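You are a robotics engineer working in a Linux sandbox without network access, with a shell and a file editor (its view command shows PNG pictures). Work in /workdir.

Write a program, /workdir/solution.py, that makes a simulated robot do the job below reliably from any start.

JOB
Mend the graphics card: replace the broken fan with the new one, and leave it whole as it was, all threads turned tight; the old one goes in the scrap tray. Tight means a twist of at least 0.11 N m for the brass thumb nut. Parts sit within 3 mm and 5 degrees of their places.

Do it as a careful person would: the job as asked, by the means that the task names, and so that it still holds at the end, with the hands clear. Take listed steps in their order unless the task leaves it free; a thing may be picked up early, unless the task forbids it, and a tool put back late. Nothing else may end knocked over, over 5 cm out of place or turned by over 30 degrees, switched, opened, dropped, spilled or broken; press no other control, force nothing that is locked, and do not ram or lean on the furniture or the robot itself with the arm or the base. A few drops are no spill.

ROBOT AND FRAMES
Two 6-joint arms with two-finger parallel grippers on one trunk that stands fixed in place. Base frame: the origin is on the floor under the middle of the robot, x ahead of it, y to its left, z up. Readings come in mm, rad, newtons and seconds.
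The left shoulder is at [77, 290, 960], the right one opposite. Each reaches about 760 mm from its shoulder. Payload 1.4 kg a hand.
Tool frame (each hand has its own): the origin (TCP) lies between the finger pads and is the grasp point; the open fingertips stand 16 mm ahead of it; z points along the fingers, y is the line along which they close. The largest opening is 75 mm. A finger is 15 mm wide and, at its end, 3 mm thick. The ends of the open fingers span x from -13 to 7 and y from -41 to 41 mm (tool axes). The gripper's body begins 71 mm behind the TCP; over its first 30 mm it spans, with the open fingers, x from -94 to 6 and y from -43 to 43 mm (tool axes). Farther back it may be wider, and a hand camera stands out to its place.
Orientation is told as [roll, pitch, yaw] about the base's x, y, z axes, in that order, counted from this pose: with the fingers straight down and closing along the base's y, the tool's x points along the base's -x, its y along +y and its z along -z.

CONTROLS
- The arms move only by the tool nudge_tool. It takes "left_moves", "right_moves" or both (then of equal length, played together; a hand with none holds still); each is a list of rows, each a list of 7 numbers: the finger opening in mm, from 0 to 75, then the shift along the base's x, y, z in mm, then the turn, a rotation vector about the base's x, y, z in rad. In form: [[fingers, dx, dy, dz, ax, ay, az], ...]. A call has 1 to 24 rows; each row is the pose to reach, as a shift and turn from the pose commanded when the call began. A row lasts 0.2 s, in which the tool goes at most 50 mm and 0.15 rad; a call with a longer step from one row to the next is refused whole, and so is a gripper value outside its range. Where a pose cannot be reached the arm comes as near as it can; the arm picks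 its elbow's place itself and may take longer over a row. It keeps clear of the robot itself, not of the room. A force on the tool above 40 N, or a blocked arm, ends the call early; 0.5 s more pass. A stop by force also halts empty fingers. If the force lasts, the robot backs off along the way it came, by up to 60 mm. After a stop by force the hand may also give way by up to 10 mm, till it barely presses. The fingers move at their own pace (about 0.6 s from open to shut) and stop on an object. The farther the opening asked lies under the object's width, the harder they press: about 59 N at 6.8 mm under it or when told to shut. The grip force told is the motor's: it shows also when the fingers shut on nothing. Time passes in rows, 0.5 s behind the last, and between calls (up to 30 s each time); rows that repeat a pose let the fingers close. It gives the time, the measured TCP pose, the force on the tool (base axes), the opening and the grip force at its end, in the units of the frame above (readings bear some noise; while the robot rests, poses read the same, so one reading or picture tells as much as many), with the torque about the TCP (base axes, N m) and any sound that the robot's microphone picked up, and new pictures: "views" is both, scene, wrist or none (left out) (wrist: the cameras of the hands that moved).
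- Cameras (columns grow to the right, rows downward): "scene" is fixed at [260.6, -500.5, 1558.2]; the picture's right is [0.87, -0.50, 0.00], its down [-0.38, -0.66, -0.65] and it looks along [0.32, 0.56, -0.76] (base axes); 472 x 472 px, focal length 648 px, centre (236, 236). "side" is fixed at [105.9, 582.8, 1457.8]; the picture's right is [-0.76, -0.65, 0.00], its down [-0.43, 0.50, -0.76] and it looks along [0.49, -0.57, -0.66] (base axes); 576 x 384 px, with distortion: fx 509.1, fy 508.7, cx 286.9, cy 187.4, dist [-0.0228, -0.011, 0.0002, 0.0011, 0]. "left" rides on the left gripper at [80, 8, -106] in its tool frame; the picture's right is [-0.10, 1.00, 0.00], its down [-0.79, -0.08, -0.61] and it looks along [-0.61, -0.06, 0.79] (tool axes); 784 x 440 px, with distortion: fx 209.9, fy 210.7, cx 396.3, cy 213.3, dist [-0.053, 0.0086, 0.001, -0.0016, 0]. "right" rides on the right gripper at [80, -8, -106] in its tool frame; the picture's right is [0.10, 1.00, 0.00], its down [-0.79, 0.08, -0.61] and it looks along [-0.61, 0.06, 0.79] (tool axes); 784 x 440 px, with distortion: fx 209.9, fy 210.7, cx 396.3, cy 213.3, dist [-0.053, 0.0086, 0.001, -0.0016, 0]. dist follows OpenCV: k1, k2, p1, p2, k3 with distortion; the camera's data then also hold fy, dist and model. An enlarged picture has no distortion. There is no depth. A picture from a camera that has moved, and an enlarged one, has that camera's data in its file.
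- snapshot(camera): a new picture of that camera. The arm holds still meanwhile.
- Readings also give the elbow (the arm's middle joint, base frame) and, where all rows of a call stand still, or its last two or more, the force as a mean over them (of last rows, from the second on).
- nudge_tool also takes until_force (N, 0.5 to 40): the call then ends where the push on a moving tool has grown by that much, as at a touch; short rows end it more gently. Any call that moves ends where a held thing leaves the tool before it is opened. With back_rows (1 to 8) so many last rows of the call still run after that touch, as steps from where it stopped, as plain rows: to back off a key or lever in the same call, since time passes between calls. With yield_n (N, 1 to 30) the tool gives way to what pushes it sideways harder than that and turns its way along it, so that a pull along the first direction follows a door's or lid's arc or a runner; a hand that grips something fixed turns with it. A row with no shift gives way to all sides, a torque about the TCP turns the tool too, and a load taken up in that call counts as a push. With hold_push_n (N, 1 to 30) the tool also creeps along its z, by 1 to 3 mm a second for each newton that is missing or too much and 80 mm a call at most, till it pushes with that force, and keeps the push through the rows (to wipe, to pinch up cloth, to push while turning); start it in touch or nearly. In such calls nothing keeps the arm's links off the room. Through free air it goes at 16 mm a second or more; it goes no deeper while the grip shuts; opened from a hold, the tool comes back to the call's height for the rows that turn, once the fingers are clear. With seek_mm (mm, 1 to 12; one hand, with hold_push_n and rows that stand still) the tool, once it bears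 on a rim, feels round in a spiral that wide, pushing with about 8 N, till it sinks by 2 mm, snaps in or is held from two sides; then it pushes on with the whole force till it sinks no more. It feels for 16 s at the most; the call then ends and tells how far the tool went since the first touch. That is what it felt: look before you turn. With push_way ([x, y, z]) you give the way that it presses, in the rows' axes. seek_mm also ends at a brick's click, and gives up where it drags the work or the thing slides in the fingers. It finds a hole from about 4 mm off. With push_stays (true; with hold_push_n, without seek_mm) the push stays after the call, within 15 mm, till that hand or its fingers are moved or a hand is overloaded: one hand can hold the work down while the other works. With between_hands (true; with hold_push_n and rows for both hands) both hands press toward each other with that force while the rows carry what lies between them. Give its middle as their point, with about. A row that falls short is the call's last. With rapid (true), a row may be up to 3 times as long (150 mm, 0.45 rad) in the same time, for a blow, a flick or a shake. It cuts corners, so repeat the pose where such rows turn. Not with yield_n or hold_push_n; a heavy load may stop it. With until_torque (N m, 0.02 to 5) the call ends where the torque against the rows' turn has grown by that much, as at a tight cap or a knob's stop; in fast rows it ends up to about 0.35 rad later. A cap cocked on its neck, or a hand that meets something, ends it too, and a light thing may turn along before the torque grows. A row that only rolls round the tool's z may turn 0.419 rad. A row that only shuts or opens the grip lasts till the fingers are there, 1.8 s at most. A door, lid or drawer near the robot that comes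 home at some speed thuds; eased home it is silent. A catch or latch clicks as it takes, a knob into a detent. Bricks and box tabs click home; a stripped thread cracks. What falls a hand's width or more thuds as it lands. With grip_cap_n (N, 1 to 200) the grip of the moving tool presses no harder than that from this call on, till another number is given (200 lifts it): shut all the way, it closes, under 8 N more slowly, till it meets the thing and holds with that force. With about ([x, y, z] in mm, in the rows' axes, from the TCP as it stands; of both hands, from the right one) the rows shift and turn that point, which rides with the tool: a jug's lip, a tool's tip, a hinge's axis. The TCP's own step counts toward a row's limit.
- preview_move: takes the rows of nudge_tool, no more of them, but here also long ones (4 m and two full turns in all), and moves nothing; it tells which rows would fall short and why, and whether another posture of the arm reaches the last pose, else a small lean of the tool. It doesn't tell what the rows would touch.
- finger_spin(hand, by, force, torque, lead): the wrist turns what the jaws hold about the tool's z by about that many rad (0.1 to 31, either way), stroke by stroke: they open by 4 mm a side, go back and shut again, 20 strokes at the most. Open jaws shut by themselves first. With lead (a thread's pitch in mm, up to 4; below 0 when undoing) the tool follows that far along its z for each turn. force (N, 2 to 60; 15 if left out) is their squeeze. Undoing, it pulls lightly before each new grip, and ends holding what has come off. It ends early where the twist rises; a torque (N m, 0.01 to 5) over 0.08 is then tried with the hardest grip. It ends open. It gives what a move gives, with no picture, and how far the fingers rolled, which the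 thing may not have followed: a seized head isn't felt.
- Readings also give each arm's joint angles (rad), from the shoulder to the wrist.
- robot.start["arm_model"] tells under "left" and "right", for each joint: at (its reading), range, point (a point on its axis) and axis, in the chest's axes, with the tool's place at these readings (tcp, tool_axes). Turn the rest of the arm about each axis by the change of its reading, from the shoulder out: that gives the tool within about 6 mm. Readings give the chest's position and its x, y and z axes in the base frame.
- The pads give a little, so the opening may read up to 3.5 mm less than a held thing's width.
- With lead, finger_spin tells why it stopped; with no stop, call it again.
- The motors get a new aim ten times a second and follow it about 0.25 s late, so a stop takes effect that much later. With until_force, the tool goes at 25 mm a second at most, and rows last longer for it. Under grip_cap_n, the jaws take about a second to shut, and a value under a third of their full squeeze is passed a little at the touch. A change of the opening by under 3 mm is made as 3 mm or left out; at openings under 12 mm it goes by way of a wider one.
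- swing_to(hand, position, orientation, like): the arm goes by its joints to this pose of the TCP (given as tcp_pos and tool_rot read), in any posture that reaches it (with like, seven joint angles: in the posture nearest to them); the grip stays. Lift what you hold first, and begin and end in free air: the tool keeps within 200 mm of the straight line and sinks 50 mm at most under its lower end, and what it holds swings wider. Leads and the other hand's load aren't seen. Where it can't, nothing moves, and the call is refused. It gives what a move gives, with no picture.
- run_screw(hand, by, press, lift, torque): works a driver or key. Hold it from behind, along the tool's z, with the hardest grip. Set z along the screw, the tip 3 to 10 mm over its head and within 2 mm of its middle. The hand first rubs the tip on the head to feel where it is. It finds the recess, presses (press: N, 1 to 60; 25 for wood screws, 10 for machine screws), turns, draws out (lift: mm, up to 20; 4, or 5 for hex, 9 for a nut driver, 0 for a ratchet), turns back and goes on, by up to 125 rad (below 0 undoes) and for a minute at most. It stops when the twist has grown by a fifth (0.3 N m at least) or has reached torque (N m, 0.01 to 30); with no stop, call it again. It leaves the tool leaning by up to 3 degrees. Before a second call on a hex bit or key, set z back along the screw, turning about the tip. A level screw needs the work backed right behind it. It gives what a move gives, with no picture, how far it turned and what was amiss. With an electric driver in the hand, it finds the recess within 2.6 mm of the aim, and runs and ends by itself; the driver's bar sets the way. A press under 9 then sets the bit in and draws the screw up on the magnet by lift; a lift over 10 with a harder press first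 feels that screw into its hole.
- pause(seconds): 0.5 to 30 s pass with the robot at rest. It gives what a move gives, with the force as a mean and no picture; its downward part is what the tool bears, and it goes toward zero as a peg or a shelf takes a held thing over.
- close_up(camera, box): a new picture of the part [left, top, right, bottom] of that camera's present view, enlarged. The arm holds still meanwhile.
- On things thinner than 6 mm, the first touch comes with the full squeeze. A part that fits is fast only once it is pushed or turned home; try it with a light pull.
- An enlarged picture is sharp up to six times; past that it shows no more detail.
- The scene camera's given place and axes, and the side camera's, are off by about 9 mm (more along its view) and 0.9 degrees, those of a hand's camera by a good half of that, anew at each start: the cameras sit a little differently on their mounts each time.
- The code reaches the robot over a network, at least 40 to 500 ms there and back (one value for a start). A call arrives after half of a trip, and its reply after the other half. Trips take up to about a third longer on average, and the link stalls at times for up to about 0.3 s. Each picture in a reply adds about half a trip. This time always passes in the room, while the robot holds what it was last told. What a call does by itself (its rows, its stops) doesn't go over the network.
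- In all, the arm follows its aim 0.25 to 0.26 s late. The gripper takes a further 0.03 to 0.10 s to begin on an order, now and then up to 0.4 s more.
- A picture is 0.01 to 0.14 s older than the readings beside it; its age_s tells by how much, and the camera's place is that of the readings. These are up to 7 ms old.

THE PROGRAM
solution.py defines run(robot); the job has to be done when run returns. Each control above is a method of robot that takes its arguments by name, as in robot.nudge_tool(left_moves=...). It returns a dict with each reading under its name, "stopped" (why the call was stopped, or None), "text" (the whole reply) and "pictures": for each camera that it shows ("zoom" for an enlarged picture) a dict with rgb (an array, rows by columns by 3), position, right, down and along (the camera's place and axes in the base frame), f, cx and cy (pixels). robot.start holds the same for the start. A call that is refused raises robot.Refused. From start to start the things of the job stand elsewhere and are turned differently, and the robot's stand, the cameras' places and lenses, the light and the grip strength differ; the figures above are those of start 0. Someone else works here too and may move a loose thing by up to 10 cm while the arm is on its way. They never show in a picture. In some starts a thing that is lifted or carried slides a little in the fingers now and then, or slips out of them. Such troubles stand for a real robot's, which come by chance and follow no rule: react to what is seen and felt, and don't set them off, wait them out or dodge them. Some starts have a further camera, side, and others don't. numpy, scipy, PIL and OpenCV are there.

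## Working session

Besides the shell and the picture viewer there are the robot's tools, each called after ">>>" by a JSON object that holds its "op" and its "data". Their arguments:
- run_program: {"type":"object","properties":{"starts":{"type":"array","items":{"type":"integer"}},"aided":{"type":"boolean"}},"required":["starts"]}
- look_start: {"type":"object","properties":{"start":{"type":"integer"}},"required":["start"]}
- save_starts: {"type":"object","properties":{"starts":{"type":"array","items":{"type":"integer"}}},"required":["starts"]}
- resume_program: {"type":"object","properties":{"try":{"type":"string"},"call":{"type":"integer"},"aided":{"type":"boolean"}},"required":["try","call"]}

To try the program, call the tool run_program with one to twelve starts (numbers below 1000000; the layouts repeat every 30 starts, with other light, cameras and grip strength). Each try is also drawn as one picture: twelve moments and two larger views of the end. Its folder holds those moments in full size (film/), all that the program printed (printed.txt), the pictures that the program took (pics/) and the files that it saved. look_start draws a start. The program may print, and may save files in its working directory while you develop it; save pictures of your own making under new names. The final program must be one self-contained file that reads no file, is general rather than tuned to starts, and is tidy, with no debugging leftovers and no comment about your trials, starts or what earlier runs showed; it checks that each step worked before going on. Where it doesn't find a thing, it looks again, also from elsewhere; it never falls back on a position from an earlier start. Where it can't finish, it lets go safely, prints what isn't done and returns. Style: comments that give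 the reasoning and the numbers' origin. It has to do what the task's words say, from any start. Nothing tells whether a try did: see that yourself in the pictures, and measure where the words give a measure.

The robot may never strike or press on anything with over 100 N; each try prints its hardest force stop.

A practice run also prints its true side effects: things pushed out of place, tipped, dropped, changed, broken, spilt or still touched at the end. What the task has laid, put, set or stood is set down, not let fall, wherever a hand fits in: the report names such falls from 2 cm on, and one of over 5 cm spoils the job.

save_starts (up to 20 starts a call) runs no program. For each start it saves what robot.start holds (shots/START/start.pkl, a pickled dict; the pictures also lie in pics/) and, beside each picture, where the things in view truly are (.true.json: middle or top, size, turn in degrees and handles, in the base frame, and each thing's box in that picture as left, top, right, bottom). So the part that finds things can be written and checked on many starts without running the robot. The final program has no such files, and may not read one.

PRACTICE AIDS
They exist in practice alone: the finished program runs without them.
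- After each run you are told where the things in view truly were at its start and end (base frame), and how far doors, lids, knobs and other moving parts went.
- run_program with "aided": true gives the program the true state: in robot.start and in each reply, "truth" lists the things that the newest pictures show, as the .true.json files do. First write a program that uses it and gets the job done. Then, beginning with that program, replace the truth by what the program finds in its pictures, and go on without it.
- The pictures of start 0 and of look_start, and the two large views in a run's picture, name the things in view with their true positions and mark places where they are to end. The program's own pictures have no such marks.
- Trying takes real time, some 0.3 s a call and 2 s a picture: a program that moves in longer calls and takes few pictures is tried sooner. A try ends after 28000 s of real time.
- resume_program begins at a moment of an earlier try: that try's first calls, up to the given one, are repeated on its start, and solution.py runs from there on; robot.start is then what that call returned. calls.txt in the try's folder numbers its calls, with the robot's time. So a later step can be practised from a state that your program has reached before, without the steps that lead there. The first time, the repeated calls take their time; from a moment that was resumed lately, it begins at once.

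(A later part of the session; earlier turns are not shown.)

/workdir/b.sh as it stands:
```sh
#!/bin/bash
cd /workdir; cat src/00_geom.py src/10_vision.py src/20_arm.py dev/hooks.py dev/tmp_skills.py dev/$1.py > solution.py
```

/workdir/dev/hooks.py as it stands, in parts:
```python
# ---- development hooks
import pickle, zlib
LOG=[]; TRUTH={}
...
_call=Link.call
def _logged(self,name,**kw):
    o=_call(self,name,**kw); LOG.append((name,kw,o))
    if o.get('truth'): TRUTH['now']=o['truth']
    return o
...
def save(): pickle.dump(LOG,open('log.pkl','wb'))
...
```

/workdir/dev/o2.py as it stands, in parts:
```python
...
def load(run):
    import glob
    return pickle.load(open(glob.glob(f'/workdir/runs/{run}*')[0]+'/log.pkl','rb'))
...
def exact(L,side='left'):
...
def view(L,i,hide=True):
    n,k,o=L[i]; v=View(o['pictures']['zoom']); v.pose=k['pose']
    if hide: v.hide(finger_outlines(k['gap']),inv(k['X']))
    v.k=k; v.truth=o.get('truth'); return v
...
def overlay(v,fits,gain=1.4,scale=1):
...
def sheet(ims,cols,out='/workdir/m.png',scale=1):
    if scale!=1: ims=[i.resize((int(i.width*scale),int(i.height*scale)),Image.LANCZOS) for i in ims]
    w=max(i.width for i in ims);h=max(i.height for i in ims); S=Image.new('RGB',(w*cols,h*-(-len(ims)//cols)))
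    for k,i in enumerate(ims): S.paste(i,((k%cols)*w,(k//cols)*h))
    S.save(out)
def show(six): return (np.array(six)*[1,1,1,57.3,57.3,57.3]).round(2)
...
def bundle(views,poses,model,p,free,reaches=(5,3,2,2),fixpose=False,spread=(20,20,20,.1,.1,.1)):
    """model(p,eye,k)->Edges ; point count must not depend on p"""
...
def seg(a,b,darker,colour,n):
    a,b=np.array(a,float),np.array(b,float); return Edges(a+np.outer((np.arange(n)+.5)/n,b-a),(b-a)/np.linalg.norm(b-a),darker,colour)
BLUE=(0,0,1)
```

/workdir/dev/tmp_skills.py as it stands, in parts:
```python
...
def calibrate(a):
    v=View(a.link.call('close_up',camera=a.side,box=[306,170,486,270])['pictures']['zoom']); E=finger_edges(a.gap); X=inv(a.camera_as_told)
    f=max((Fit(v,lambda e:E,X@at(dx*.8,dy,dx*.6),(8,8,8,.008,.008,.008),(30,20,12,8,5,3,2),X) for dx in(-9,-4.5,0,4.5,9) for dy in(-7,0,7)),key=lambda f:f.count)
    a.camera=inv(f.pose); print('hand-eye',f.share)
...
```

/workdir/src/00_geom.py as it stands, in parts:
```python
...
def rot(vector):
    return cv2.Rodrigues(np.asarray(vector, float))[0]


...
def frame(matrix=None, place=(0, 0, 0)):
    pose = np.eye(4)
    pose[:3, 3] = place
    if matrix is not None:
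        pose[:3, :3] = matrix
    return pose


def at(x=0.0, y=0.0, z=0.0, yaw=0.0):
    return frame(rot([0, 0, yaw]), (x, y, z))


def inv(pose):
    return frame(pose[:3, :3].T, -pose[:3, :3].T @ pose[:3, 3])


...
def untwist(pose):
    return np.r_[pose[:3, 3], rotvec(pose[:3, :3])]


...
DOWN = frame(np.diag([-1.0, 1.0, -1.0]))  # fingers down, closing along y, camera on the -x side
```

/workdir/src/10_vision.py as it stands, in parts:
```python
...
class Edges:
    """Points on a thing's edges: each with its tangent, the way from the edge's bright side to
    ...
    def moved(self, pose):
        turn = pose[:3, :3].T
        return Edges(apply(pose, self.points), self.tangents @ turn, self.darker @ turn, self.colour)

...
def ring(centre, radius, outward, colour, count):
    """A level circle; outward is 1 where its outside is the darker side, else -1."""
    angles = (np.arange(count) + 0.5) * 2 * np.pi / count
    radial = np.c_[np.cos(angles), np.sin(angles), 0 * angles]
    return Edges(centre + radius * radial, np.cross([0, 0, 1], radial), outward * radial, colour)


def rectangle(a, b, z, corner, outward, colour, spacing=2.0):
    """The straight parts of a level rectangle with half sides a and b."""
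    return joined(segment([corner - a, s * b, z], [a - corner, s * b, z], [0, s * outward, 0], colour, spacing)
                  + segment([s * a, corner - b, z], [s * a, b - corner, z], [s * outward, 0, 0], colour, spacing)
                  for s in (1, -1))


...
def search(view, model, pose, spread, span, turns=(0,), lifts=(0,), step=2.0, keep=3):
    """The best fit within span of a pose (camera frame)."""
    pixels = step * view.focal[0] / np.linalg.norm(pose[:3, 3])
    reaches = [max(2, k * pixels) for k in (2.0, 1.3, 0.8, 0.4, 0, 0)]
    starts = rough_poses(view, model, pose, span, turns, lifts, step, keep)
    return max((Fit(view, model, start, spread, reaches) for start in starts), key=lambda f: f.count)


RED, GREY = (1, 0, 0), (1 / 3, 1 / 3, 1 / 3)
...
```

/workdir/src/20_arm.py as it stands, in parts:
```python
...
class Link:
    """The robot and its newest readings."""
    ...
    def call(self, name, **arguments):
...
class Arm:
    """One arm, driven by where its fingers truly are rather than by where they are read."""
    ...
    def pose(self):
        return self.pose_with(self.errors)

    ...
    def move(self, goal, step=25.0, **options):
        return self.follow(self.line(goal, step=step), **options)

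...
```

View /workdir/m.png

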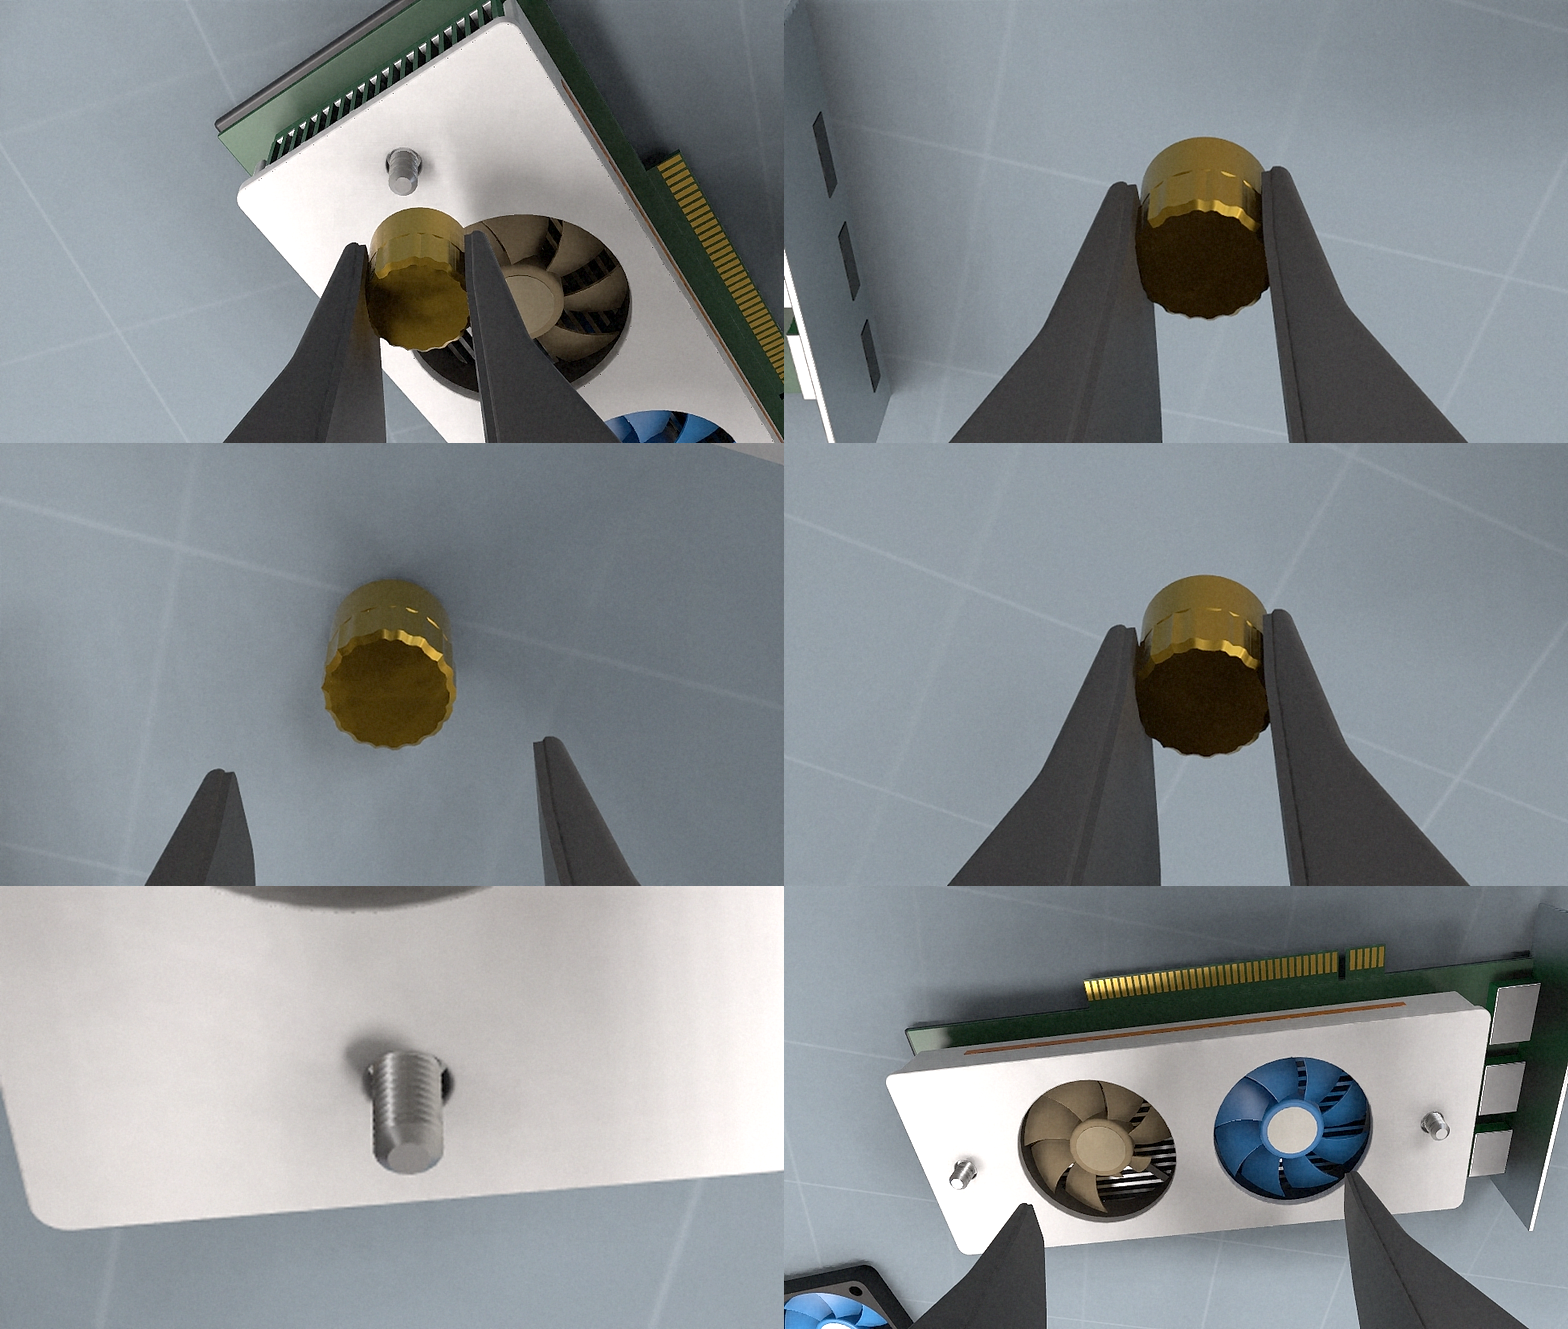

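```bash
cd /workdir; cat > dev/g3.py <<'E'
exec(open('/workdir/dev/o2.py').read())
L=load('014')
def shroud_model(eye):
    E=rectangle(79,29.5,0,5,1,RED)
    return E[np.sum((eye-E.points)*E.darker,1)<0]+ring([28,0,0],22.5,-1,RED,64)+ring([-28,0,0],22.5,-1,RED,64)
def nut(p,eye):
    a=np.arctan2(eye[1],eye[0]); half=np.arccos(min(1,7.8/np.hypot(*eye[:2])))
    def arc(r,z,angs):
        rad=np.c_[np.cos(angs),np.sin(angs),0*angs]; return Edges(rad*r+[0,0,z],np.cross([0,0,1],rad),-rad,BLUE)
    E=arc(p['rb'],p['zb'],a+np.linspace(-half,half,30)*.95)+arc(p['rt'],p['zt'],a+np.pi+np.linspace(half-np.pi,np.pi-half,30)*.95)
    for s in(1,-1):
        rad=np.array([np.cos(a+s*half),np.sin(a+s*half),0])
        E+=seg(rad*p['rb']+[0,0,1],rad*p['rb']+[0,0,6],-rad,BLUE,4)+seg(rad*p['rs']+[0,0,8],rad*p['rs']+[0,0,14],-rad,BLUE,4)
    return E
p0=dict(rb=7.6,zb=0,rt=7.8,zt=15.2,rs=7.9,nu=67)
J=[i for i,l in enumerate(L[:175]) if l[0]=='close_up' and l[1].get('fits')]
def m(p,eye,k):
    E=shroud_model(eye)
    for s in((1,-1) if k<5 else(-1,)): E+=nut(p,eye-[s*67,0,0]).moved(at(s*p['nu']))
    return E
J=J[:7]; V=[view(L,i) for i in J]; P=[L[i][1]['fits'][0] for i in J]
p,P=bundle(V,P,m,p0,list(p0),(4,3,2,2))
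# in hand / on mat
ims=[]
for i,T in((184,None),(186,None),(363,None),(192,0),(369,0)):
    v=view(L,i,False); k=v.k
    if T is None: G=inv(k['X'])@at(0,0,22)@inv(DOWN)
    else: G=inv(v.pose)@at(*{192:(300,400),369:(300,450)}[i],740)
    f=search(v,lambda e:nut(p,e),G,(5,5,5,.03,.03,.001),6,step=1); print(i,show(untwist((k['X']@f.pose@DOWN) if T is None else v.pose@f.pose)),f.count,f.shown.sum(),show(f.doubt))
    ims.append(overlay(v,[f]).crop((250,80,550,400)))
sheet(ims,5)
E
python3 dev/g3.py
```

```text
median res 0.09 {'rb': '7.59~0.02', 'zb': '0.44~0.05', 'rt': '7.91~0.03', 'zt': '14.79~0.07', 'rs': '7.90~0.03', 'nu': '66.99~0.02'}
184 [ 0.73  0.26 19.67 -1.53 -3.15  0.  ] 50 76 [0.14 0.04 0.37 0.29 0.71 0.06]
186 [-0.18 -0.04 21.87  0.83  0.68 -0.  ] 46 76 [0.16 0.03 0.41 0.28 0.91 0.06]
363 [ 0.38  0.07 22.02  0.91  0.85 -0.  ] 50 76 [0.17 0.03 0.42 0.26 0.89 0.06]
192 [299.32 399.54 738.75  -0.84   1.29   0.  ] 62 76 [0.11 0.04 0.31 0.18 0.48 0.06]
369 [297.66 449.11 738.96  -0.93   1.7    0.  ] 61 76 [0.13 0.06 0.37 0.27 0.5  0.06]
```

View /workdir/m.png

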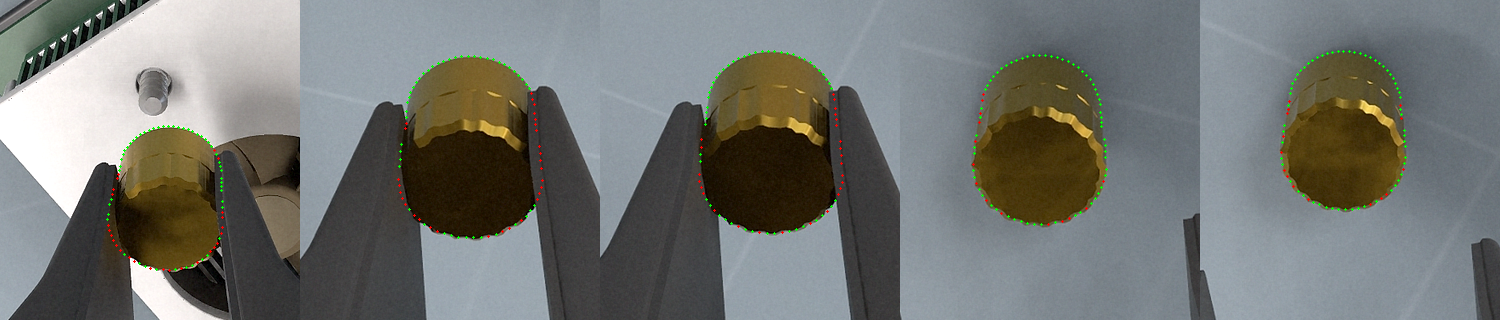

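```bash
cd /workdir; python3 - <<'E'
s=open('dev/hooks.py').read()
s=s.replace('import pickle, zlib','import pickle, time').replace("o=_call(self,name,**kw); LOG.append((name,kw,o))","t0=time.time(); o=_call(self,name,**kw); kw['real']=(t0,time.time()); LOG.append((name,kw,o))")
open('dev/hooks.py','w').write(s)
E
cat > dev/e9.py <<'E'
def run(robot):
    L=Link(robot); LOG.append(('start',{},robot.start))
    try:
        for side,s in(('right',-1),('left',1)):
            a=Arm(L,side); a.move(at(270,s*340,930,-s*.3)@DOWN,step=40); calibrate(a)
            a.move(at(330,s*300,1000,-s*.45)@frame(rot([0,-.45,0]))@DOWN,step=40)
            o=L.call('close_up',camera=side,box=[0,0,784,440]); LOG[-1][1].update(pose=a.pose@a.camera,X=a.camera,gap=a.gap,tool=a.pose)
            o=L.call('snapshot',camera=side); LOG[-1][1].update(pose=a.pose@a.camera,X=a.camera,gap=a.gap,tool=a.pose)
            a.move(at(270,s*370,960,0)@DOWN,step=40)
        L.call('snapshot',camera='scene')
    finally: save()
E
./b.sh e9
```

```text
(no output)
```

>>> {"op": "run_program", "data": {"starts": [31,33,35,39,40,47,50,53,57,59]}}

```text
start 31: the program ran to its end; ended at 17 s after 13 calls; force stops 0; side effects: none; picture: runs/015_start31/film.png
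truly, at the start (base frame, mm): graphics card middle [318.0, 313.0, 760.0], turned -112.0 degrees; blue fan middle [327.0, 330.0, 764.0], turned -112.0 degrees; new fan middle [471.0, 153.0, 745.0], turned 18.0 degrees; fan shroud middle [317.0, 304.0, 763.0], turned -112.0 degrees; brass thumb nut middle [342.0, 366.0, 780.0], turned -112.0 degrees; brass thumb nut middle [292.0, 242.0, 780.0], turned -112.0 degrees; broken fan middle [307.0, 278.0, 764.0], turned -112.0 degrees; scrap tray top [278.0, 51.0, 744.0], turned 89.0 degrees; scrap tray middle [278.0, 51.0, 753.0], turned 89.0 degrees
truly, at the end (base frame, mm): graphics card middle [318.0, 313.0, 760.0], turned -112.0 degrees; blue fan middle [327.0, 330.0, 764.0], turned -112.0 degrees; new fan middle [471.0, 153.0, 745.0], turned 18.0 degrees; fan shroud middle [317.0, 304.0, 763.0], turned -112.0 degrees; brass thumb nut middle [342.0, 366.0, 780.0], turned -112.0 degrees; brass thumb nut middle [292.0, 242.0, 780.0], turned -112.0 degrees; broken fan middle [307.0, 278.0, 764.0], turned -112.0 degrees; scrap tray top [278.0, 51.0, 744.0], turned 89.0 degrees; scrap tray middle [278.0, 51.0, 753.0], turned 89.0 degrees
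hand-eye 1.0
hand-eye 0.9139784946236559

start 33: the program crashed; ended at 0 s after 1 calls; force stops 0; side effects: none; picture: runs/015_start33/film.png
truly, at the start (base frame, mm): graphics card middle [416.0, 100.0, 760.0], turned -112.0 degrees; blue fan middle [425.0, 117.0, 764.0], turned -112.0 degrees; new fan middle [490.0, -119.0, 745.0], turned -160.0 degrees; fan shroud middle [415.0, 91.0, 763.0], turned -112.0 degrees; brass thumb nut middle [440.0, 153.0, 780.0], turned -112.0 degrees; brass thumb nut middle [390.0, 29.0, 780.0], turned -112.0 degrees; broken fan middle [405.0, 65.0, 764.0], turned -112.0 degrees; scrap tray top [630.0, -22.0, 744.0], turned -41.0 degrees; leaflet middle [620.0, 385.0, 873.0], turned -60.0 degrees; scrap tray middle [630.0, -22.0, 753.0], turned -41.0 degrees
truly, at the end (base frame, mm): graphics card middle [416.0, 100.0, 760.0], turned -112.0 degrees; blue fan middle [425.0, 117.0, 764.0], turned -112.0 degrees; new fan middle [490.0, -119.0, 745.0], turned -160.0 degrees; fan shroud middle [415.0, 91.0, 763.0], turned -112.0 degrees; brass thumb nut middle [440.0, 153.0, 780.0], turned -112.0 degrees; brass thumb nut middle [390.0, 29.0, 780.0], turned -112.0 degrees; broken fan middle [405.0, 65.0, 764.0], turned -112.0 degrees; scrap tray top [630.0, -22.0, 744.0], turned -41.0 degrees; leaflet middle [620.0, 385.0, 873.0], turned -60.0 degrees; scrap tray middle [630.0, -22.0, 753.0], turned -41.0 degrees
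Traceback (most recent call last):
  File "solution.py", line 311, in call
    reply = getattr(self.robot, name)(**arguments)
Refused: 75.1 is not a number from 0 to 75

During handling of the above exception, another exception occurred:

Traceback (most recent call last):
  File "solution.py", line 609, in run
    a=Arm(L,side); a.move(at(270,s*340,930,-s*.3)@DOWN,step=40); calibrate(a)
                   ~~~~~~^^^^^^^^^^^^^^^^^^^^^^^^^^^^^^^^^^^^^^
  File "solution.py", line 508, in move
    return self.follow(self.line(goal, step=step), **options)
           ~~~~~~~~~~~^^^^^^^^^^^^^^^^^^^^^^^^^^^^^^^^^^^^^^^
  File "solution.py", line 483, in follow
    reply = self.send(aims[first:first + 21], leads[first:first + 21], **options)
  File "solution.py", line 582, in _send2
    q0,l0=self.q.copy(),self.lead.copy(); o=_send(self,aims,leads,**kw); LOG[-1][1].update(q0=q0,l0=l0,aim=aims[-1],lead=leads[-1],q1=self.q.copy(),side=self.side); return o
                                            ~~~~~^^^^^^^^^^^^^^^^^^^^^^
  File "solution.py", line 460, in send
    reply = self.link.call("nudge_tool", **{f"{self.side}_moves": rows}, **options)
  File "solution.py", line 565, in _logged
    t0=time.time(); o=_call(self,name,**kw); kw['real']=(t0,time.time()); LOG.append((name,kw,o))
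                      ~~~~~^^^^^^^^^^^^^^^^
  File "solution.py", line 313, in call
    raise Trouble(f"{name} was refused: {why}")
<run_path>.Trouble: nudge_tool was refused: 75.1 is not a number from 0 to 75

start 35: the program ran to its end; ended at 18 s after 13 calls; force stops 0; side effects: none; picture: runs/015_start35/film.png
truly, at the start (base frame, mm): graphics card middle [555.0, 151.0, 760.0], turned -131.0 degrees; blue fan middle [570.0, 163.0, 764.0], turned -131.0 degrees; new fan middle [525.0, -223.0, 745.0], turned 167.0 degrees; fan shroud middle [552.0, 142.0, 763.0], turned -131.0 degrees; brass thumb nut middle [595.0, 193.0, 780.0], turned -131.0 degrees; brass thumb nut middle [508.0, 91.0, 780.0], turned -131.0 degrees; broken fan middle [534.0, 121.0, 764.0], turned -131.0 degrees; scrap tray top [670.0, -150.0, 744.0], turned -90.0 degrees
truly, at the end (base frame, mm): graphics card middle [555.0, 151.0, 760.0], turned -131.0 degrees; blue fan middle [570.0, 163.0, 764.0], turned -131.0 degrees; new fan middle [525.0, -223.0, 745.0], turned 167.0 degrees; fan shroud middle [552.0, 142.0, 763.0], turned -131.0 degrees; brass thumb nut middle [595.0, 193.0, 780.0], turned -131.0 degrees; brass thumb nut middle [508.0, 91.0, 780.0], turned -131.0 degrees; broken fan middle [534.0, 121.0, 764.0], turned -131.0 degrees; scrap tray top [670.0, -150.0, 744.0], turned -90.0 degrees
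hand-eye 0.9393939393939394
hand-eye 0.979381443298969

start 39: the program ran to its end; ended at 19 s after 13 calls; force stops 0; side effects: none; picture: runs/015_start39/film.png
truly, at the start (base frame, mm): graphics card middle [461.0, 43.0, 760.0], turned -105.0 degrees; blue fan middle [469.0, 60.0, 764.0], turned -105.0 degrees; new fan middle [300.0, 151.0, 745.0], turned -157.0 degrees; fan shroud middle [462.0, 33.0, 763.0], turned -105.0 degrees; brass thumb nut middle [480.0, 98.0, 780.0], turned -105.0 degrees; brass thumb nut middle [444.0, -31.0, 780.0], turned -105.0 degrees; broken fan middle [455.0, 6.0, 764.0], turned -105.0 degrees; scrap tray top [651.0, -57.0, 744.0], turned -45.0 degrees; leaflet middle [600.0, 364.0, 873.0], turned -38.0 degrees
truly, at the end (base frame, mm): graphics card middle [461.0, 43.0, 760.0], turned -105.0 degrees; blue fan middle [469.0, 60.0, 764.0], turned -105.0 degrees; new fan middle [300.0, 151.0, 745.0], turned -157.0 degrees; fan shroud middle [462.0, 33.0, 763.0], turned -105.0 degrees; brass thumb nut middle [480.0, 98.0, 780.0], turned -105.0 degrees; brass thumb nut middle [444.0, -31.0, 780.0], turned -105.0 degrees; broken fan middle [455.0, 6.0, 764.0], turned -105.0 degrees; scrap tray top [651.0, -57.0, 744.0], turned -45.0 degrees; leaflet middle [600.0, 364.0, 873.0], turned -38.0 degrees
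hand-eye 0.8125
hand-eye 0.98

start 40: the program ran to its end; ended at 15 s after 13 calls; force stops 0; side effects: none; picture: runs/015_start40/film.png
truly, at the start (base frame, mm): graphics card middle [544.0, 103.0, 760.0], turned -67.0 degrees; blue fan middle [539.0, 122.0, 764.0], turned -67.0 degrees; new fan middle [365.0, -101.0, 745.0], turned 7.0 degrees; fan shroud middle [550.0, 96.0, 763.0], turned -67.0 degrees; brass thumb nut middle [523.0, 157.0, 780.0], turned -67.0 degrees; brass thumb nut middle [577.0, 34.0, 780.0], turned -67.0 degrees; broken fan middle [561.0, 70.0, 764.0], turned -67.0 degrees; scrap tray top [570.0, -150.0, 744.0], turned -90.0 degrees; scrap tray middle [570.0, -150.0, 753.0], turned -90.0 degrees
truly, at the end (base frame, mm): graphics card middle [544.0, 103.0, 760.0], turned -67.0 degrees; blue fan middle [539.0, 122.0, 764.0], turned -67.0 degrees; new fan middle [365.0, -101.0, 745.0], turned 7.0 degrees; fan shroud middle [550.0, 96.0, 763.0], turned -67.0 degrees; brass thumb nut middle [523.0, 157.0, 780.0], turned -67.0 degrees; brass thumb nut middle [577.0, 34.0, 780.0], turned -67.0 degrees; broken fan middle [561.0, 70.0, 764.0], turned -67.0 degrees; scrap tray top [570.0, -150.0, 744.0], turned -90.0 degrees; scrap tray middle [570.0, -150.0, 753.0], turned -90.0 degrees
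hand-eye 1.0
hand-eye 0.978494623655914

start 47: the program ran to its end; ended at 20 s after 13 calls; force stops 0; side effects: none; picture: runs/015_start47/film.png
truly, at the start (base frame, mm): graphics card middle [510.0, 346.0, 760.0], turned -103.0 degrees; blue fan middle [517.0, 364.0, 764.0], turned -103.0 degrees; new fan middle [333.0, 108.0, 745.0], turned -134.0 degrees; fan shroud middle [511.0, 337.0, 763.0], turned -103.0 degrees; brass thumb nut middle [526.0, 402.0, 780.0], turned -103.0 degrees; brass thumb nut middle [496.0, 271.0, 780.0], turned -103.0 degrees; broken fan middle [505.0, 309.0, 764.0], turned -103.0 degrees; scrap tray top [379.0, -10.0, 744.0], turned -166.0 degrees; scrap tray middle [379.0, -10.0, 753.0], turned -166.0 degrees
truly, at the end (base frame, mm): graphics card middle [510.0, 346.0, 760.0], turned -103.0 degrees; blue fan middle [517.0, 364.0, 764.0], turned -103.0 degrees; new fan middle [333.0, 108.0, 745.0], turned -134.0 degrees; fan shroud middle [511.0, 337.0, 763.0], turned -103.0 degrees; brass thumb nut middle [526.0, 402.0, 780.0], turned -103.0 degrees; brass thumb nut middle [496.0, 271.0, 780.0], turned -103.0 degrees; broken fan middle [505.0, 309.0, 764.0], turned -103.0 degrees; scrap tray top [379.0, -10.0, 744.0], turned -166.0 degrees; scrap tray middle [379.0, -10.0, 753.0], turned -166.0 degrees
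hand-eye 1.0
hand-eye 0.9354838709677419

start 50: the program ran to its end; ended at 16 s after 13 calls; force stops 0; side effects: none; picture: runs/015_start50/film.png
truly, at the start (base frame, mm): graphics card middle [554.0, 99.0, 760.0], turned -104.0 degrees; blue fan middle [562.0, 117.0, 764.0], turned -104.0 degrees; new fan middle [437.0, -32.0, 745.0], turned 88.0 degrees; fan shroud middle [555.0, 89.0, 763.0], turned -104.0 degrees; brass thumb nut middle [571.0, 154.0, 780.0], turned -104.0 degrees; brass thumb nut middle [539.0, 24.0, 780.0], turned -104.0 degrees; broken fan middle [549.0, 62.0, 764.0], turned -104.0 degrees; scrap tray top [520.0, -250.0, 744.0], turned -90.0 degrees; scrap tray middle [520.0, -250.0, 753.0], turned -90.0 degrees
truly, at the end (base frame, mm): graphics card middle [554.0, 99.0, 760.0], turned -104.0 degrees; blue fan middle [562.0, 117.0, 764.0], turned -104.0 degrees; new fan middle [437.0, -32.0, 745.0], turned 88.0 degrees; fan shroud middle [555.0, 89.0, 763.0], turned -104.0 degrees; brass thumb nut middle [571.0, 154.0, 780.0], turned -104.0 degrees; brass thumb nut middle [539.0, 24.0, 780.0], turned -104.0 degrees; broken fan middle [549.0, 62.0, 764.0], turned -104.0 degrees; scrap tray top [520.0, -250.0, 744.0], turned -90.0 degrees; scrap tray middle [520.0, -250.0, 753.0], turned -90.0 degrees
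hand-eye 1.0
hand-eye 1.0

start 53: the program crashed; ended at 0 s after 1 calls; force stops 0; side effects: none; picture: runs/015_start53/film.png
truly, at the start (base frame, mm): graphics card middle [538.0, 81.0, 760.0], turned -100.0 degrees; blue fan middle [544.0, 99.0, 764.0], turned -100.0 degrees; new fan middle [353.0, -50.0, 745.0], turned 51.0 degrees; fan shroud middle [539.0, 72.0, 763.0], turned -100.0 degrees; brass thumb nut middle [551.0, 138.0, 780.0], turned -100.0 degrees; brass thumb nut middle [528.0, 6.0, 780.0], turned -100.0 degrees; broken fan middle [534.0, 44.0, 764.0], turned -100.0 degrees; scrap tray top [448.0, -257.0, 744.0], turned -38.0 degrees; scrap tray middle [448.0, -257.0, 753.0], turned -38.0 degrees
truly, at the end (base frame, mm): graphics card middle [538.0, 81.0, 760.0], turned -100.0 degrees; blue fan middle [544.0, 99.0, 764.0], turned -100.0 degrees; new fan middle [353.0, -50.0, 745.0], turned 51.0 degrees; fan shroud middle [539.0, 72.0, 763.0], turned -100.0 degrees; brass thumb nut middle [551.0, 138.0, 780.0], turned -100.0 degrees; brass thumb nut middle [528.0, 6.0, 780.0], turned -100.0 degrees; broken fan middle [534.0, 44.0, 764.0], turned -100.0 degrees; scrap tray top [448.0, -257.0, 744.0], turned -38.0 degrees; scrap tray middle [448.0, -257.0, 753.0], turned -38.0 degrees
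Traceback (most recent call last):
  File "solution.py", line 311, in call
    reply = getattr(self.robot, name)(**arguments)
Refused: 75.1 is not a number from 0 to 75

During handling of the above exception, another exception occurred:

Traceback (most recent call last):
  File "solution.py", line 609, in run
    a=Arm(L,side); a.move(at(270,s*340,930,-s*.3)@DOWN,step=40); calibrate(a)
                   ~~~~~~^^^^^^^^^^^^^^^^^^^^^^^^^^^^^^^^^^^^^^
  File "solution.py", line 508, in move
    return self.follow(self.line(goal, step=step), **options)
           ~~~~~~~~~~~^^^^^^^^^^^^^^^^^^^^^^^^^^^^^^^^^^^^^^^
  File "solution.py", line 483, in follow
    reply = self.send(aims[first:first + 21], leads[first:first + 21], **options)
  File "solution.py", line 582, in _send2
    q0,l0=self.q.copy(),self.lead.copy(); o=_send(self,aims,leads,**kw); LOG[-1][1].update(q0=q0,l0=l0,aim=aims[-1],lead=leads[-1],q1=self.q.copy(),side=self.side); return o
                                            ~~~~~^^^^^^^^^^^^^^^^^^^^^^
  File "solution.py", line 460, in send
    reply = self.link.call("nudge_tool", **{f"{self.side}_moves": rows}, **options)
  File "solution.py", line 565, in _logged
    t0=time.time(); o=_call(self,name,**kw); kw['real']=(t0,time.time()); LOG.append((name,kw,o))
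                      ~~~~~^^^^^^^^^^^^^^^^
  File "solution.py", line 313, in call
    raise Trouble(f"{name} was refused: {why}")
<run_path>.Trouble: nudge_tool was refused: 75.1 is not a number from 0 to 75

start 57: the program ran to its end; ended at 20 s after 13 calls; force stops 0; side effects: none; picture: runs/015_start57/film.png
truly, at the start (base frame, mm): graphics card middle [490.0, 60.0, 760.0], turned -91.0 degrees; blue fan middle [493.0, 79.0, 764.0], turned -91.0 degrees; new fan middle [596.0, 34.0, 745.0], turned 45.0 degrees; fan shroud middle [493.0, 51.0, 763.0], turned -91.0 degrees; brass thumb nut middle [494.0, 118.0, 780.0], turned -91.0 degrees; brass thumb nut middle [492.0, -16.0, 780.0], turned -91.0 degrees; broken fan middle [492.0, 23.0, 764.0], turned -91.0 degrees; scrap tray top [645.0, -150.0, 744.0], turned -77.0 degrees; scrap tray middle [645.0, -150.0, 753.0], turned -77.0 degrees
truly, at the end (base frame, mm): graphics card middle [490.0, 60.0, 760.0], turned -91.0 degrees; blue fan middle [493.0, 79.0, 764.0], turned -91.0 degrees; new fan middle [596.0, 34.0, 745.0], turned 45.0 degrees; fan shroud middle [493.0, 51.0, 763.0], turned -91.0 degrees; brass thumb nut middle [494.0, 118.0, 780.0], turned -91.0 degrees; brass thumb nut middle [492.0, -16.0, 780.0], turned -91.0 degrees; broken fan middle [492.0, 23.0, 764.0], turned -91.0 degrees; scrap tray top [645.0, -150.0, 744.0], turned -77.0 degrees
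hand-eye 1.0
hand-eye 1.0

start 59: the program ran to its end; ended at 17 s after 13 calls; force stops 0; side effects: none; picture: runs/015_start59/film.png
truly, at the start (base frame, mm): graphics card middle [542.0, 99.0, 760.0], turned -29.0 degrees; blue fan middle [526.0, 111.0, 764.0], turned -29.0 degrees; new fan middle [328.0, -182.0, 745.0], turned 45.0 degrees; fan shroud middle [551.0, 98.0, 763.0], turned -29.0 degrees; brass thumb nut middle [492.0, 130.0, 780.0], turned -29.0 degrees; brass thumb nut middle [610.0, 66.0, 780.0], turned -29.0 degrees; broken fan middle [575.0, 85.0, 764.0], turned -29.0 degrees; scrap tray top [471.0, -121.0, 744.0], turned -133.0 degrees; scrap tray middle [471.0, -121.0, 753.0], turned -133.0 degrees; leaflet middle [781.0, 107.0, 873.0], turned -90.0 degrees
truly, at the end (base frame, mm): graphics card middle [542.0, 99.0, 760.0], turned -29.0 degrees; blue fan middle [526.0, 111.0, 764.0], turned -29.0 degrees; new fan middle [328.0, -182.0, 745.0], turned 45.0 degrees; fan shroud middle [551.0, 98.0, 763.0], turned -29.0 degrees; brass thumb nut middle [492.0, 130.0, 780.0], turned -29.0 degrees; brass thumb nut middle [610.0, 66.0, 780.0], turned -29.0 degrees; broken fan middle [575.0, 85.0, 764.0], turned -29.0 degrees; scrap tray top [471.0, -121.0, 744.0], turned -133.0 degrees; scrap tray middle [471.0, -121.0, 753.0], turned -133.0 degrees
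hand-eye 0.9411764705882353
hand-eye 0.9895833333333334
```

```bash
cd /workdir; python3 - <<'E'
import pickle,glob
T=[]
for f in sorted(glob.glob('runs/015_*/log.pkl')):
    L=pickle.load(open(f,'rb')); T.append(L)
t0=min(L[1][1]['real'][0] for L in T)
for L in T: print(round(L[1][1]['real'][0]-t0),round(L[-1][1]['real'][1]-t0),[(n[:2],len(k.get('left_moves',k.get('right_moves',[]))),round(k['real'][1]-k['real'][0],1)) for n,k,o in L[1:]])
E
```

```text
Traceback (most recent call last):
  File "<stdin>", line 5, in <module>
  File "<stdin>", line 5, in <genexpr>
IndexError: list index out of range
```

```bash
cd /workdir; python3 - <<'E'
import pickle,glob
T=[]
for f in sorted(glob.glob('runs/015_*/log.pkl')):
    L=pickle.load(open(f,'rb'))
    if len(L)>2: T.append(L)
t0=min(L[1][1]['real'][0] for L in T)
for L in T: print(round(L[1][1]['real'][0]-t0),round(L[-1][1]['real'][1]-t0),' '.join(f"{n[:1]}{len(k.get('left_moves',k.get('right_moves',[])))}:{k['real'][1]-k['real'][0]:.1f}" for n,k,o in L[1:]))
E
cat > dev/g4.py <<'E'
exec(open('/workdir/dev/o2.py').read())
import glob
ims=[]
for s in(39,57,35):
    L=pickle.load(open(f'/workdir/runs/015_start{s}/log.pkl','rb'))
    for i in(10,4): ims.append(overlay(view(L,i),[],1.2))
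sheet(ims,2)
E
python3 dev/g4.py
```

```text
0 20 n11:2.6 c0:1.1 n8:1.7 c0:1.5 s0:1.1 n10:1.9 n6:1.1 c0:1.4 n8:1.9 c0:1.2 s0:1.1 n10:2.0 s0:1.1
1 22 n9:1.6 c0:1.4 n8:2.0 c0:1.6 s0:1.1 n10:2.1 n8:1.6 c0:1.5 n7:1.9 c0:1.3 s0:1.4 n10:2.2 s0:1.2
23 44 n9:1.9 c0:1.3 n8:1.9 c0:1.6 s0:1.1 n10:1.7 n6:1.3 c0:1.5 n7:2.0 c0:1.5 s0:1.8 n10:1.6 s0:1.2
22 39 n8:1.6 c0:1.0 n7:1.6 c0:1.5 s0:0.8 n10:1.7 n7:1.8 c0:0.9 n7:1.5 c0:1.1 s0:0.8 n10:1.7 s0:1.0
24 45 n12:2.0 c0:1.4 n8:1.9 c0:1.6 s0:1.1 n10:1.9 n6:1.4 c0:1.3 n7:1.9 c0:1.6 s0:1.3 n10:2.0 s0:1.1
0 20 n8:2.0 c0:1.2 n7:1.4 c0:1.4 s0:1.0 n10:2.3 n6:1.5 c0:1.1 n7:1.8 c0:1.5 s0:1.1 n10:2.2 s0:1.0
24 45 n7:1.3 c0:1.2 n7:1.7 c0:1.7 s0:1.2 n10:1.6 n8:1.3 c0:1.5 n7:1.7 c0:1.4 s0:1.7 n10:2.6 s0:1.2
42 60 n8:1.4 c0:1.2 n7:1.3 c0:1.5 s0:1.2 n10:1.6 n7:1.3 c0:1.2 n7:1.2 c0:1.2 s0:1.0 n10:2.3 s0:1.0
```

View /workdir/m.png

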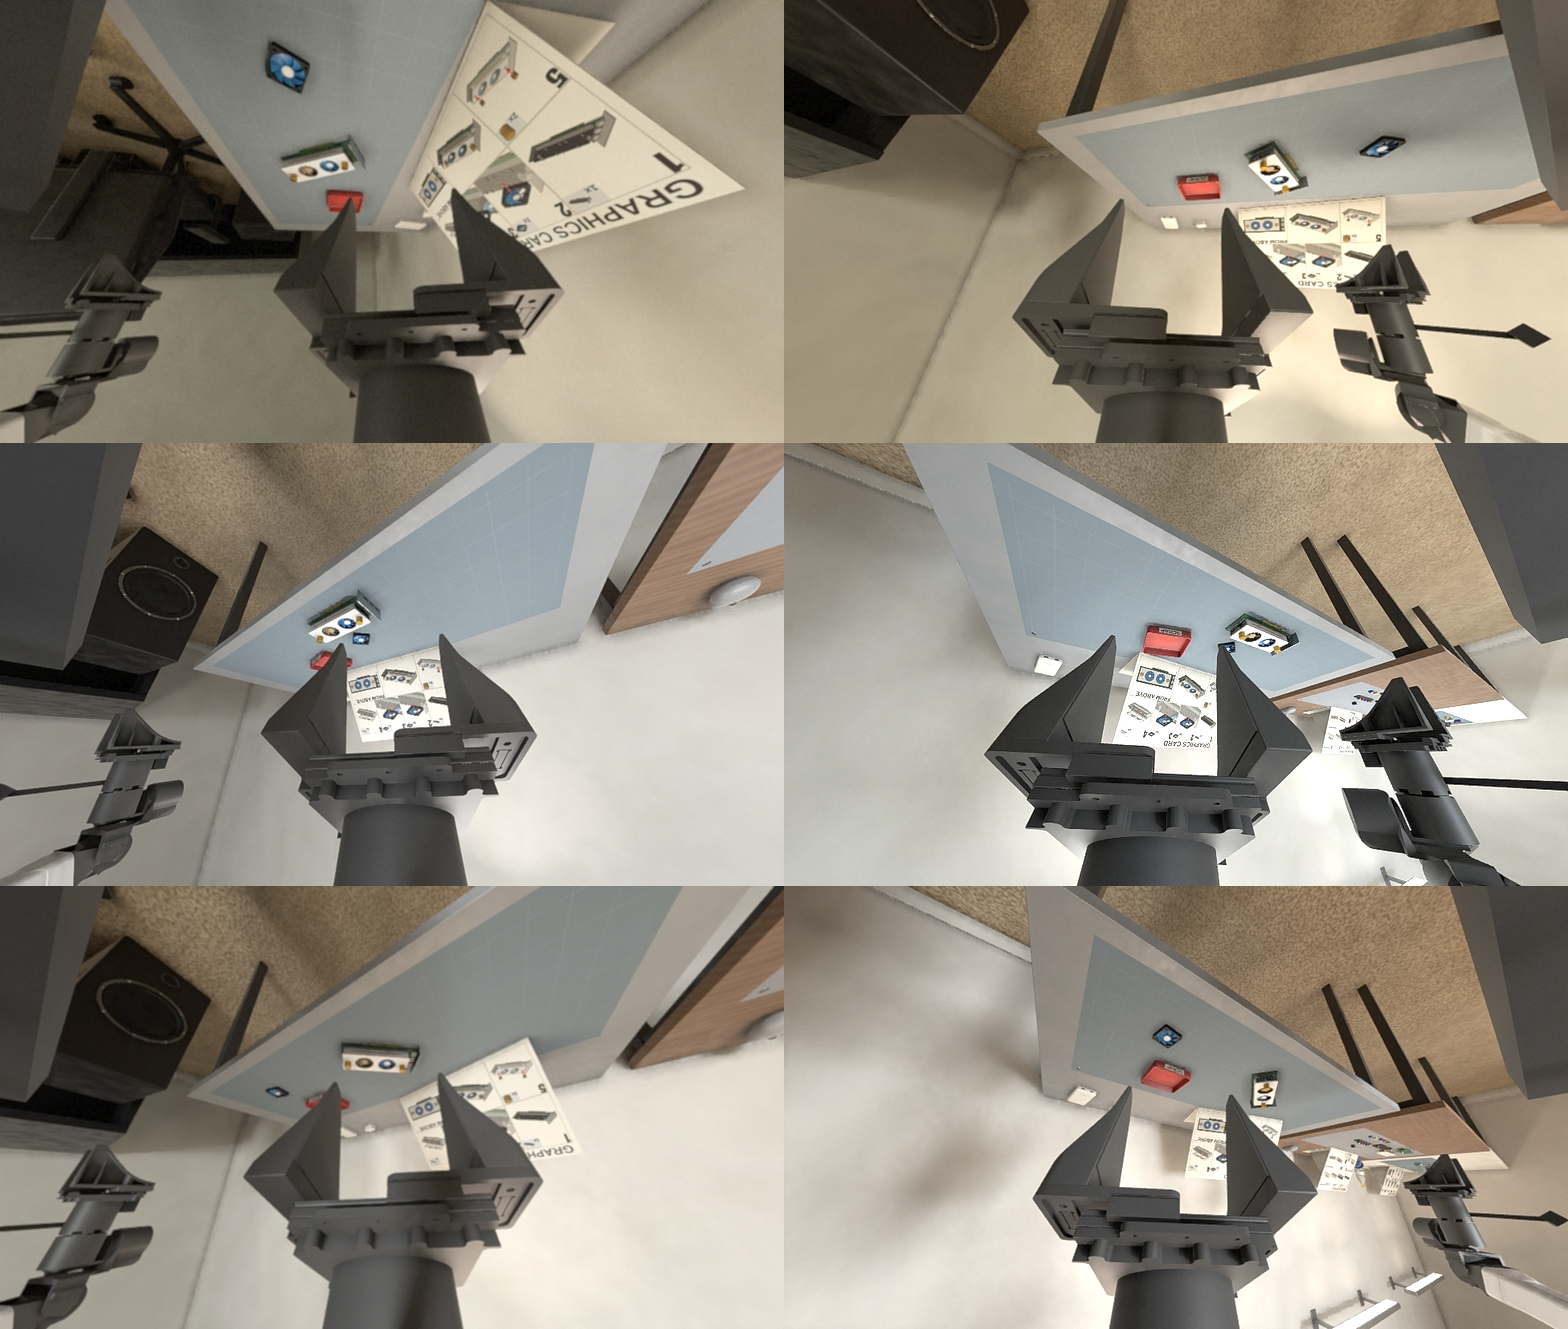

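```bash
cd /workdir; python3 - <<'E'
exec(open('/workdir/dev/o2.py').read())
import glob
for f in sorted(glob.glob('runs/015_*/log.pkl'))[:7]:
    L=pickle.load(open(f,'rb'))
    if len(L)<3: continue
    for side in('left','right'):
        ch,R=exact(L,side); a,b=R[1],R[2]
        s=np.sign(a['q1']-a['q0']); ok=s*np.sign(b['q1']-b['q0'])<0
        la,lb=np.degrees(a['c1']-a['q1']),np.degrees(b['c1']-b['q1'])
        print(f[9:16],side[0],'band',np.where(ok,s*(la-lb)/2,np.nan),'bias',np.where(ok,(la+lb)/2,np.nan))
L=load('014'); ch,R=exact(L)
E
grep -h -A0 '"leaflet"' shots/*/pics/000_side.true.json | python3 -c "
import sys,json
for l in sys.stdin: print([t for t in json.loads(l)['things'] if t['name']=='leaflet'][0]); break"
```

```text
start31 l band [-0.09  0.36   nan  0.66  0.86  0.82] bias [-0.43  0.21   nan -0.4  -0.15 -0.27]
start31 r band [0.07 0.69  nan 0.56 0.69 0.69] bias [ 0.09 -0.12   nan -0.48  0.01  0.16]
start35 l band [0.21 0.75  nan 0.86 0.63 0.66] bias [ 0.07 -0.06   nan -0.31 -0.09  0.03]
start35 r band [0.19 0.7   nan 0.74 0.72 0.57] bias [-0.11 -0.04   nan -0.36 -0.04 -0.04]
start39 l band [0.21 0.52  nan 0.77 0.75 0.75] bias [ 0.11  0.3    nan -0.09 -0.    0.1 ]
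start39 r band [0.31 0.28  nan 0.68 0.67 0.66] bias [-0.08  0.29   nan -0.18  0.11  0.01]
start40 l band [0.39 0.61  nan 0.52 0.51 0.53] bias [ 0.19 -0.22   nan -0.08 -0.12  0.1 ]
start40 r band [0.19 0.93  nan 0.57 0.68 0.62] bias [-0.25  0.1    nan -0.02 -0.28 -0.24]
start47 l band [0.23 0.59  nan 0.7  0.55 0.42] bias [-0.04  0.01   nan -0.09 -0.17 -0.14]
start47 r band [0.23 0.76  nan 0.63 0.55 0.7 ] bias [-0.06 -0.16   nan -0.28 -0.11 -0.04]
start50 l band [0.26 0.77  nan 0.54 0.7  0.66] bias [ 0.12 -0.01   nan -0.28  0.   -0.09]
start50 r band [0.31 0.63  nan 0.59 0.74 0.59] bias [-0.12 -0.     nan -0.19 -0.15 -0.07]
{'name': 'leaflet', 'centre': [706.0, 304.0, 873.0], 'size': [420.0, 193.0, 265.0], 'yaw': -84.0, 'tilt': 0, 'foot_top_z': [740.0, 1005.0], 'box': [452, 125, 585, 386]}
```

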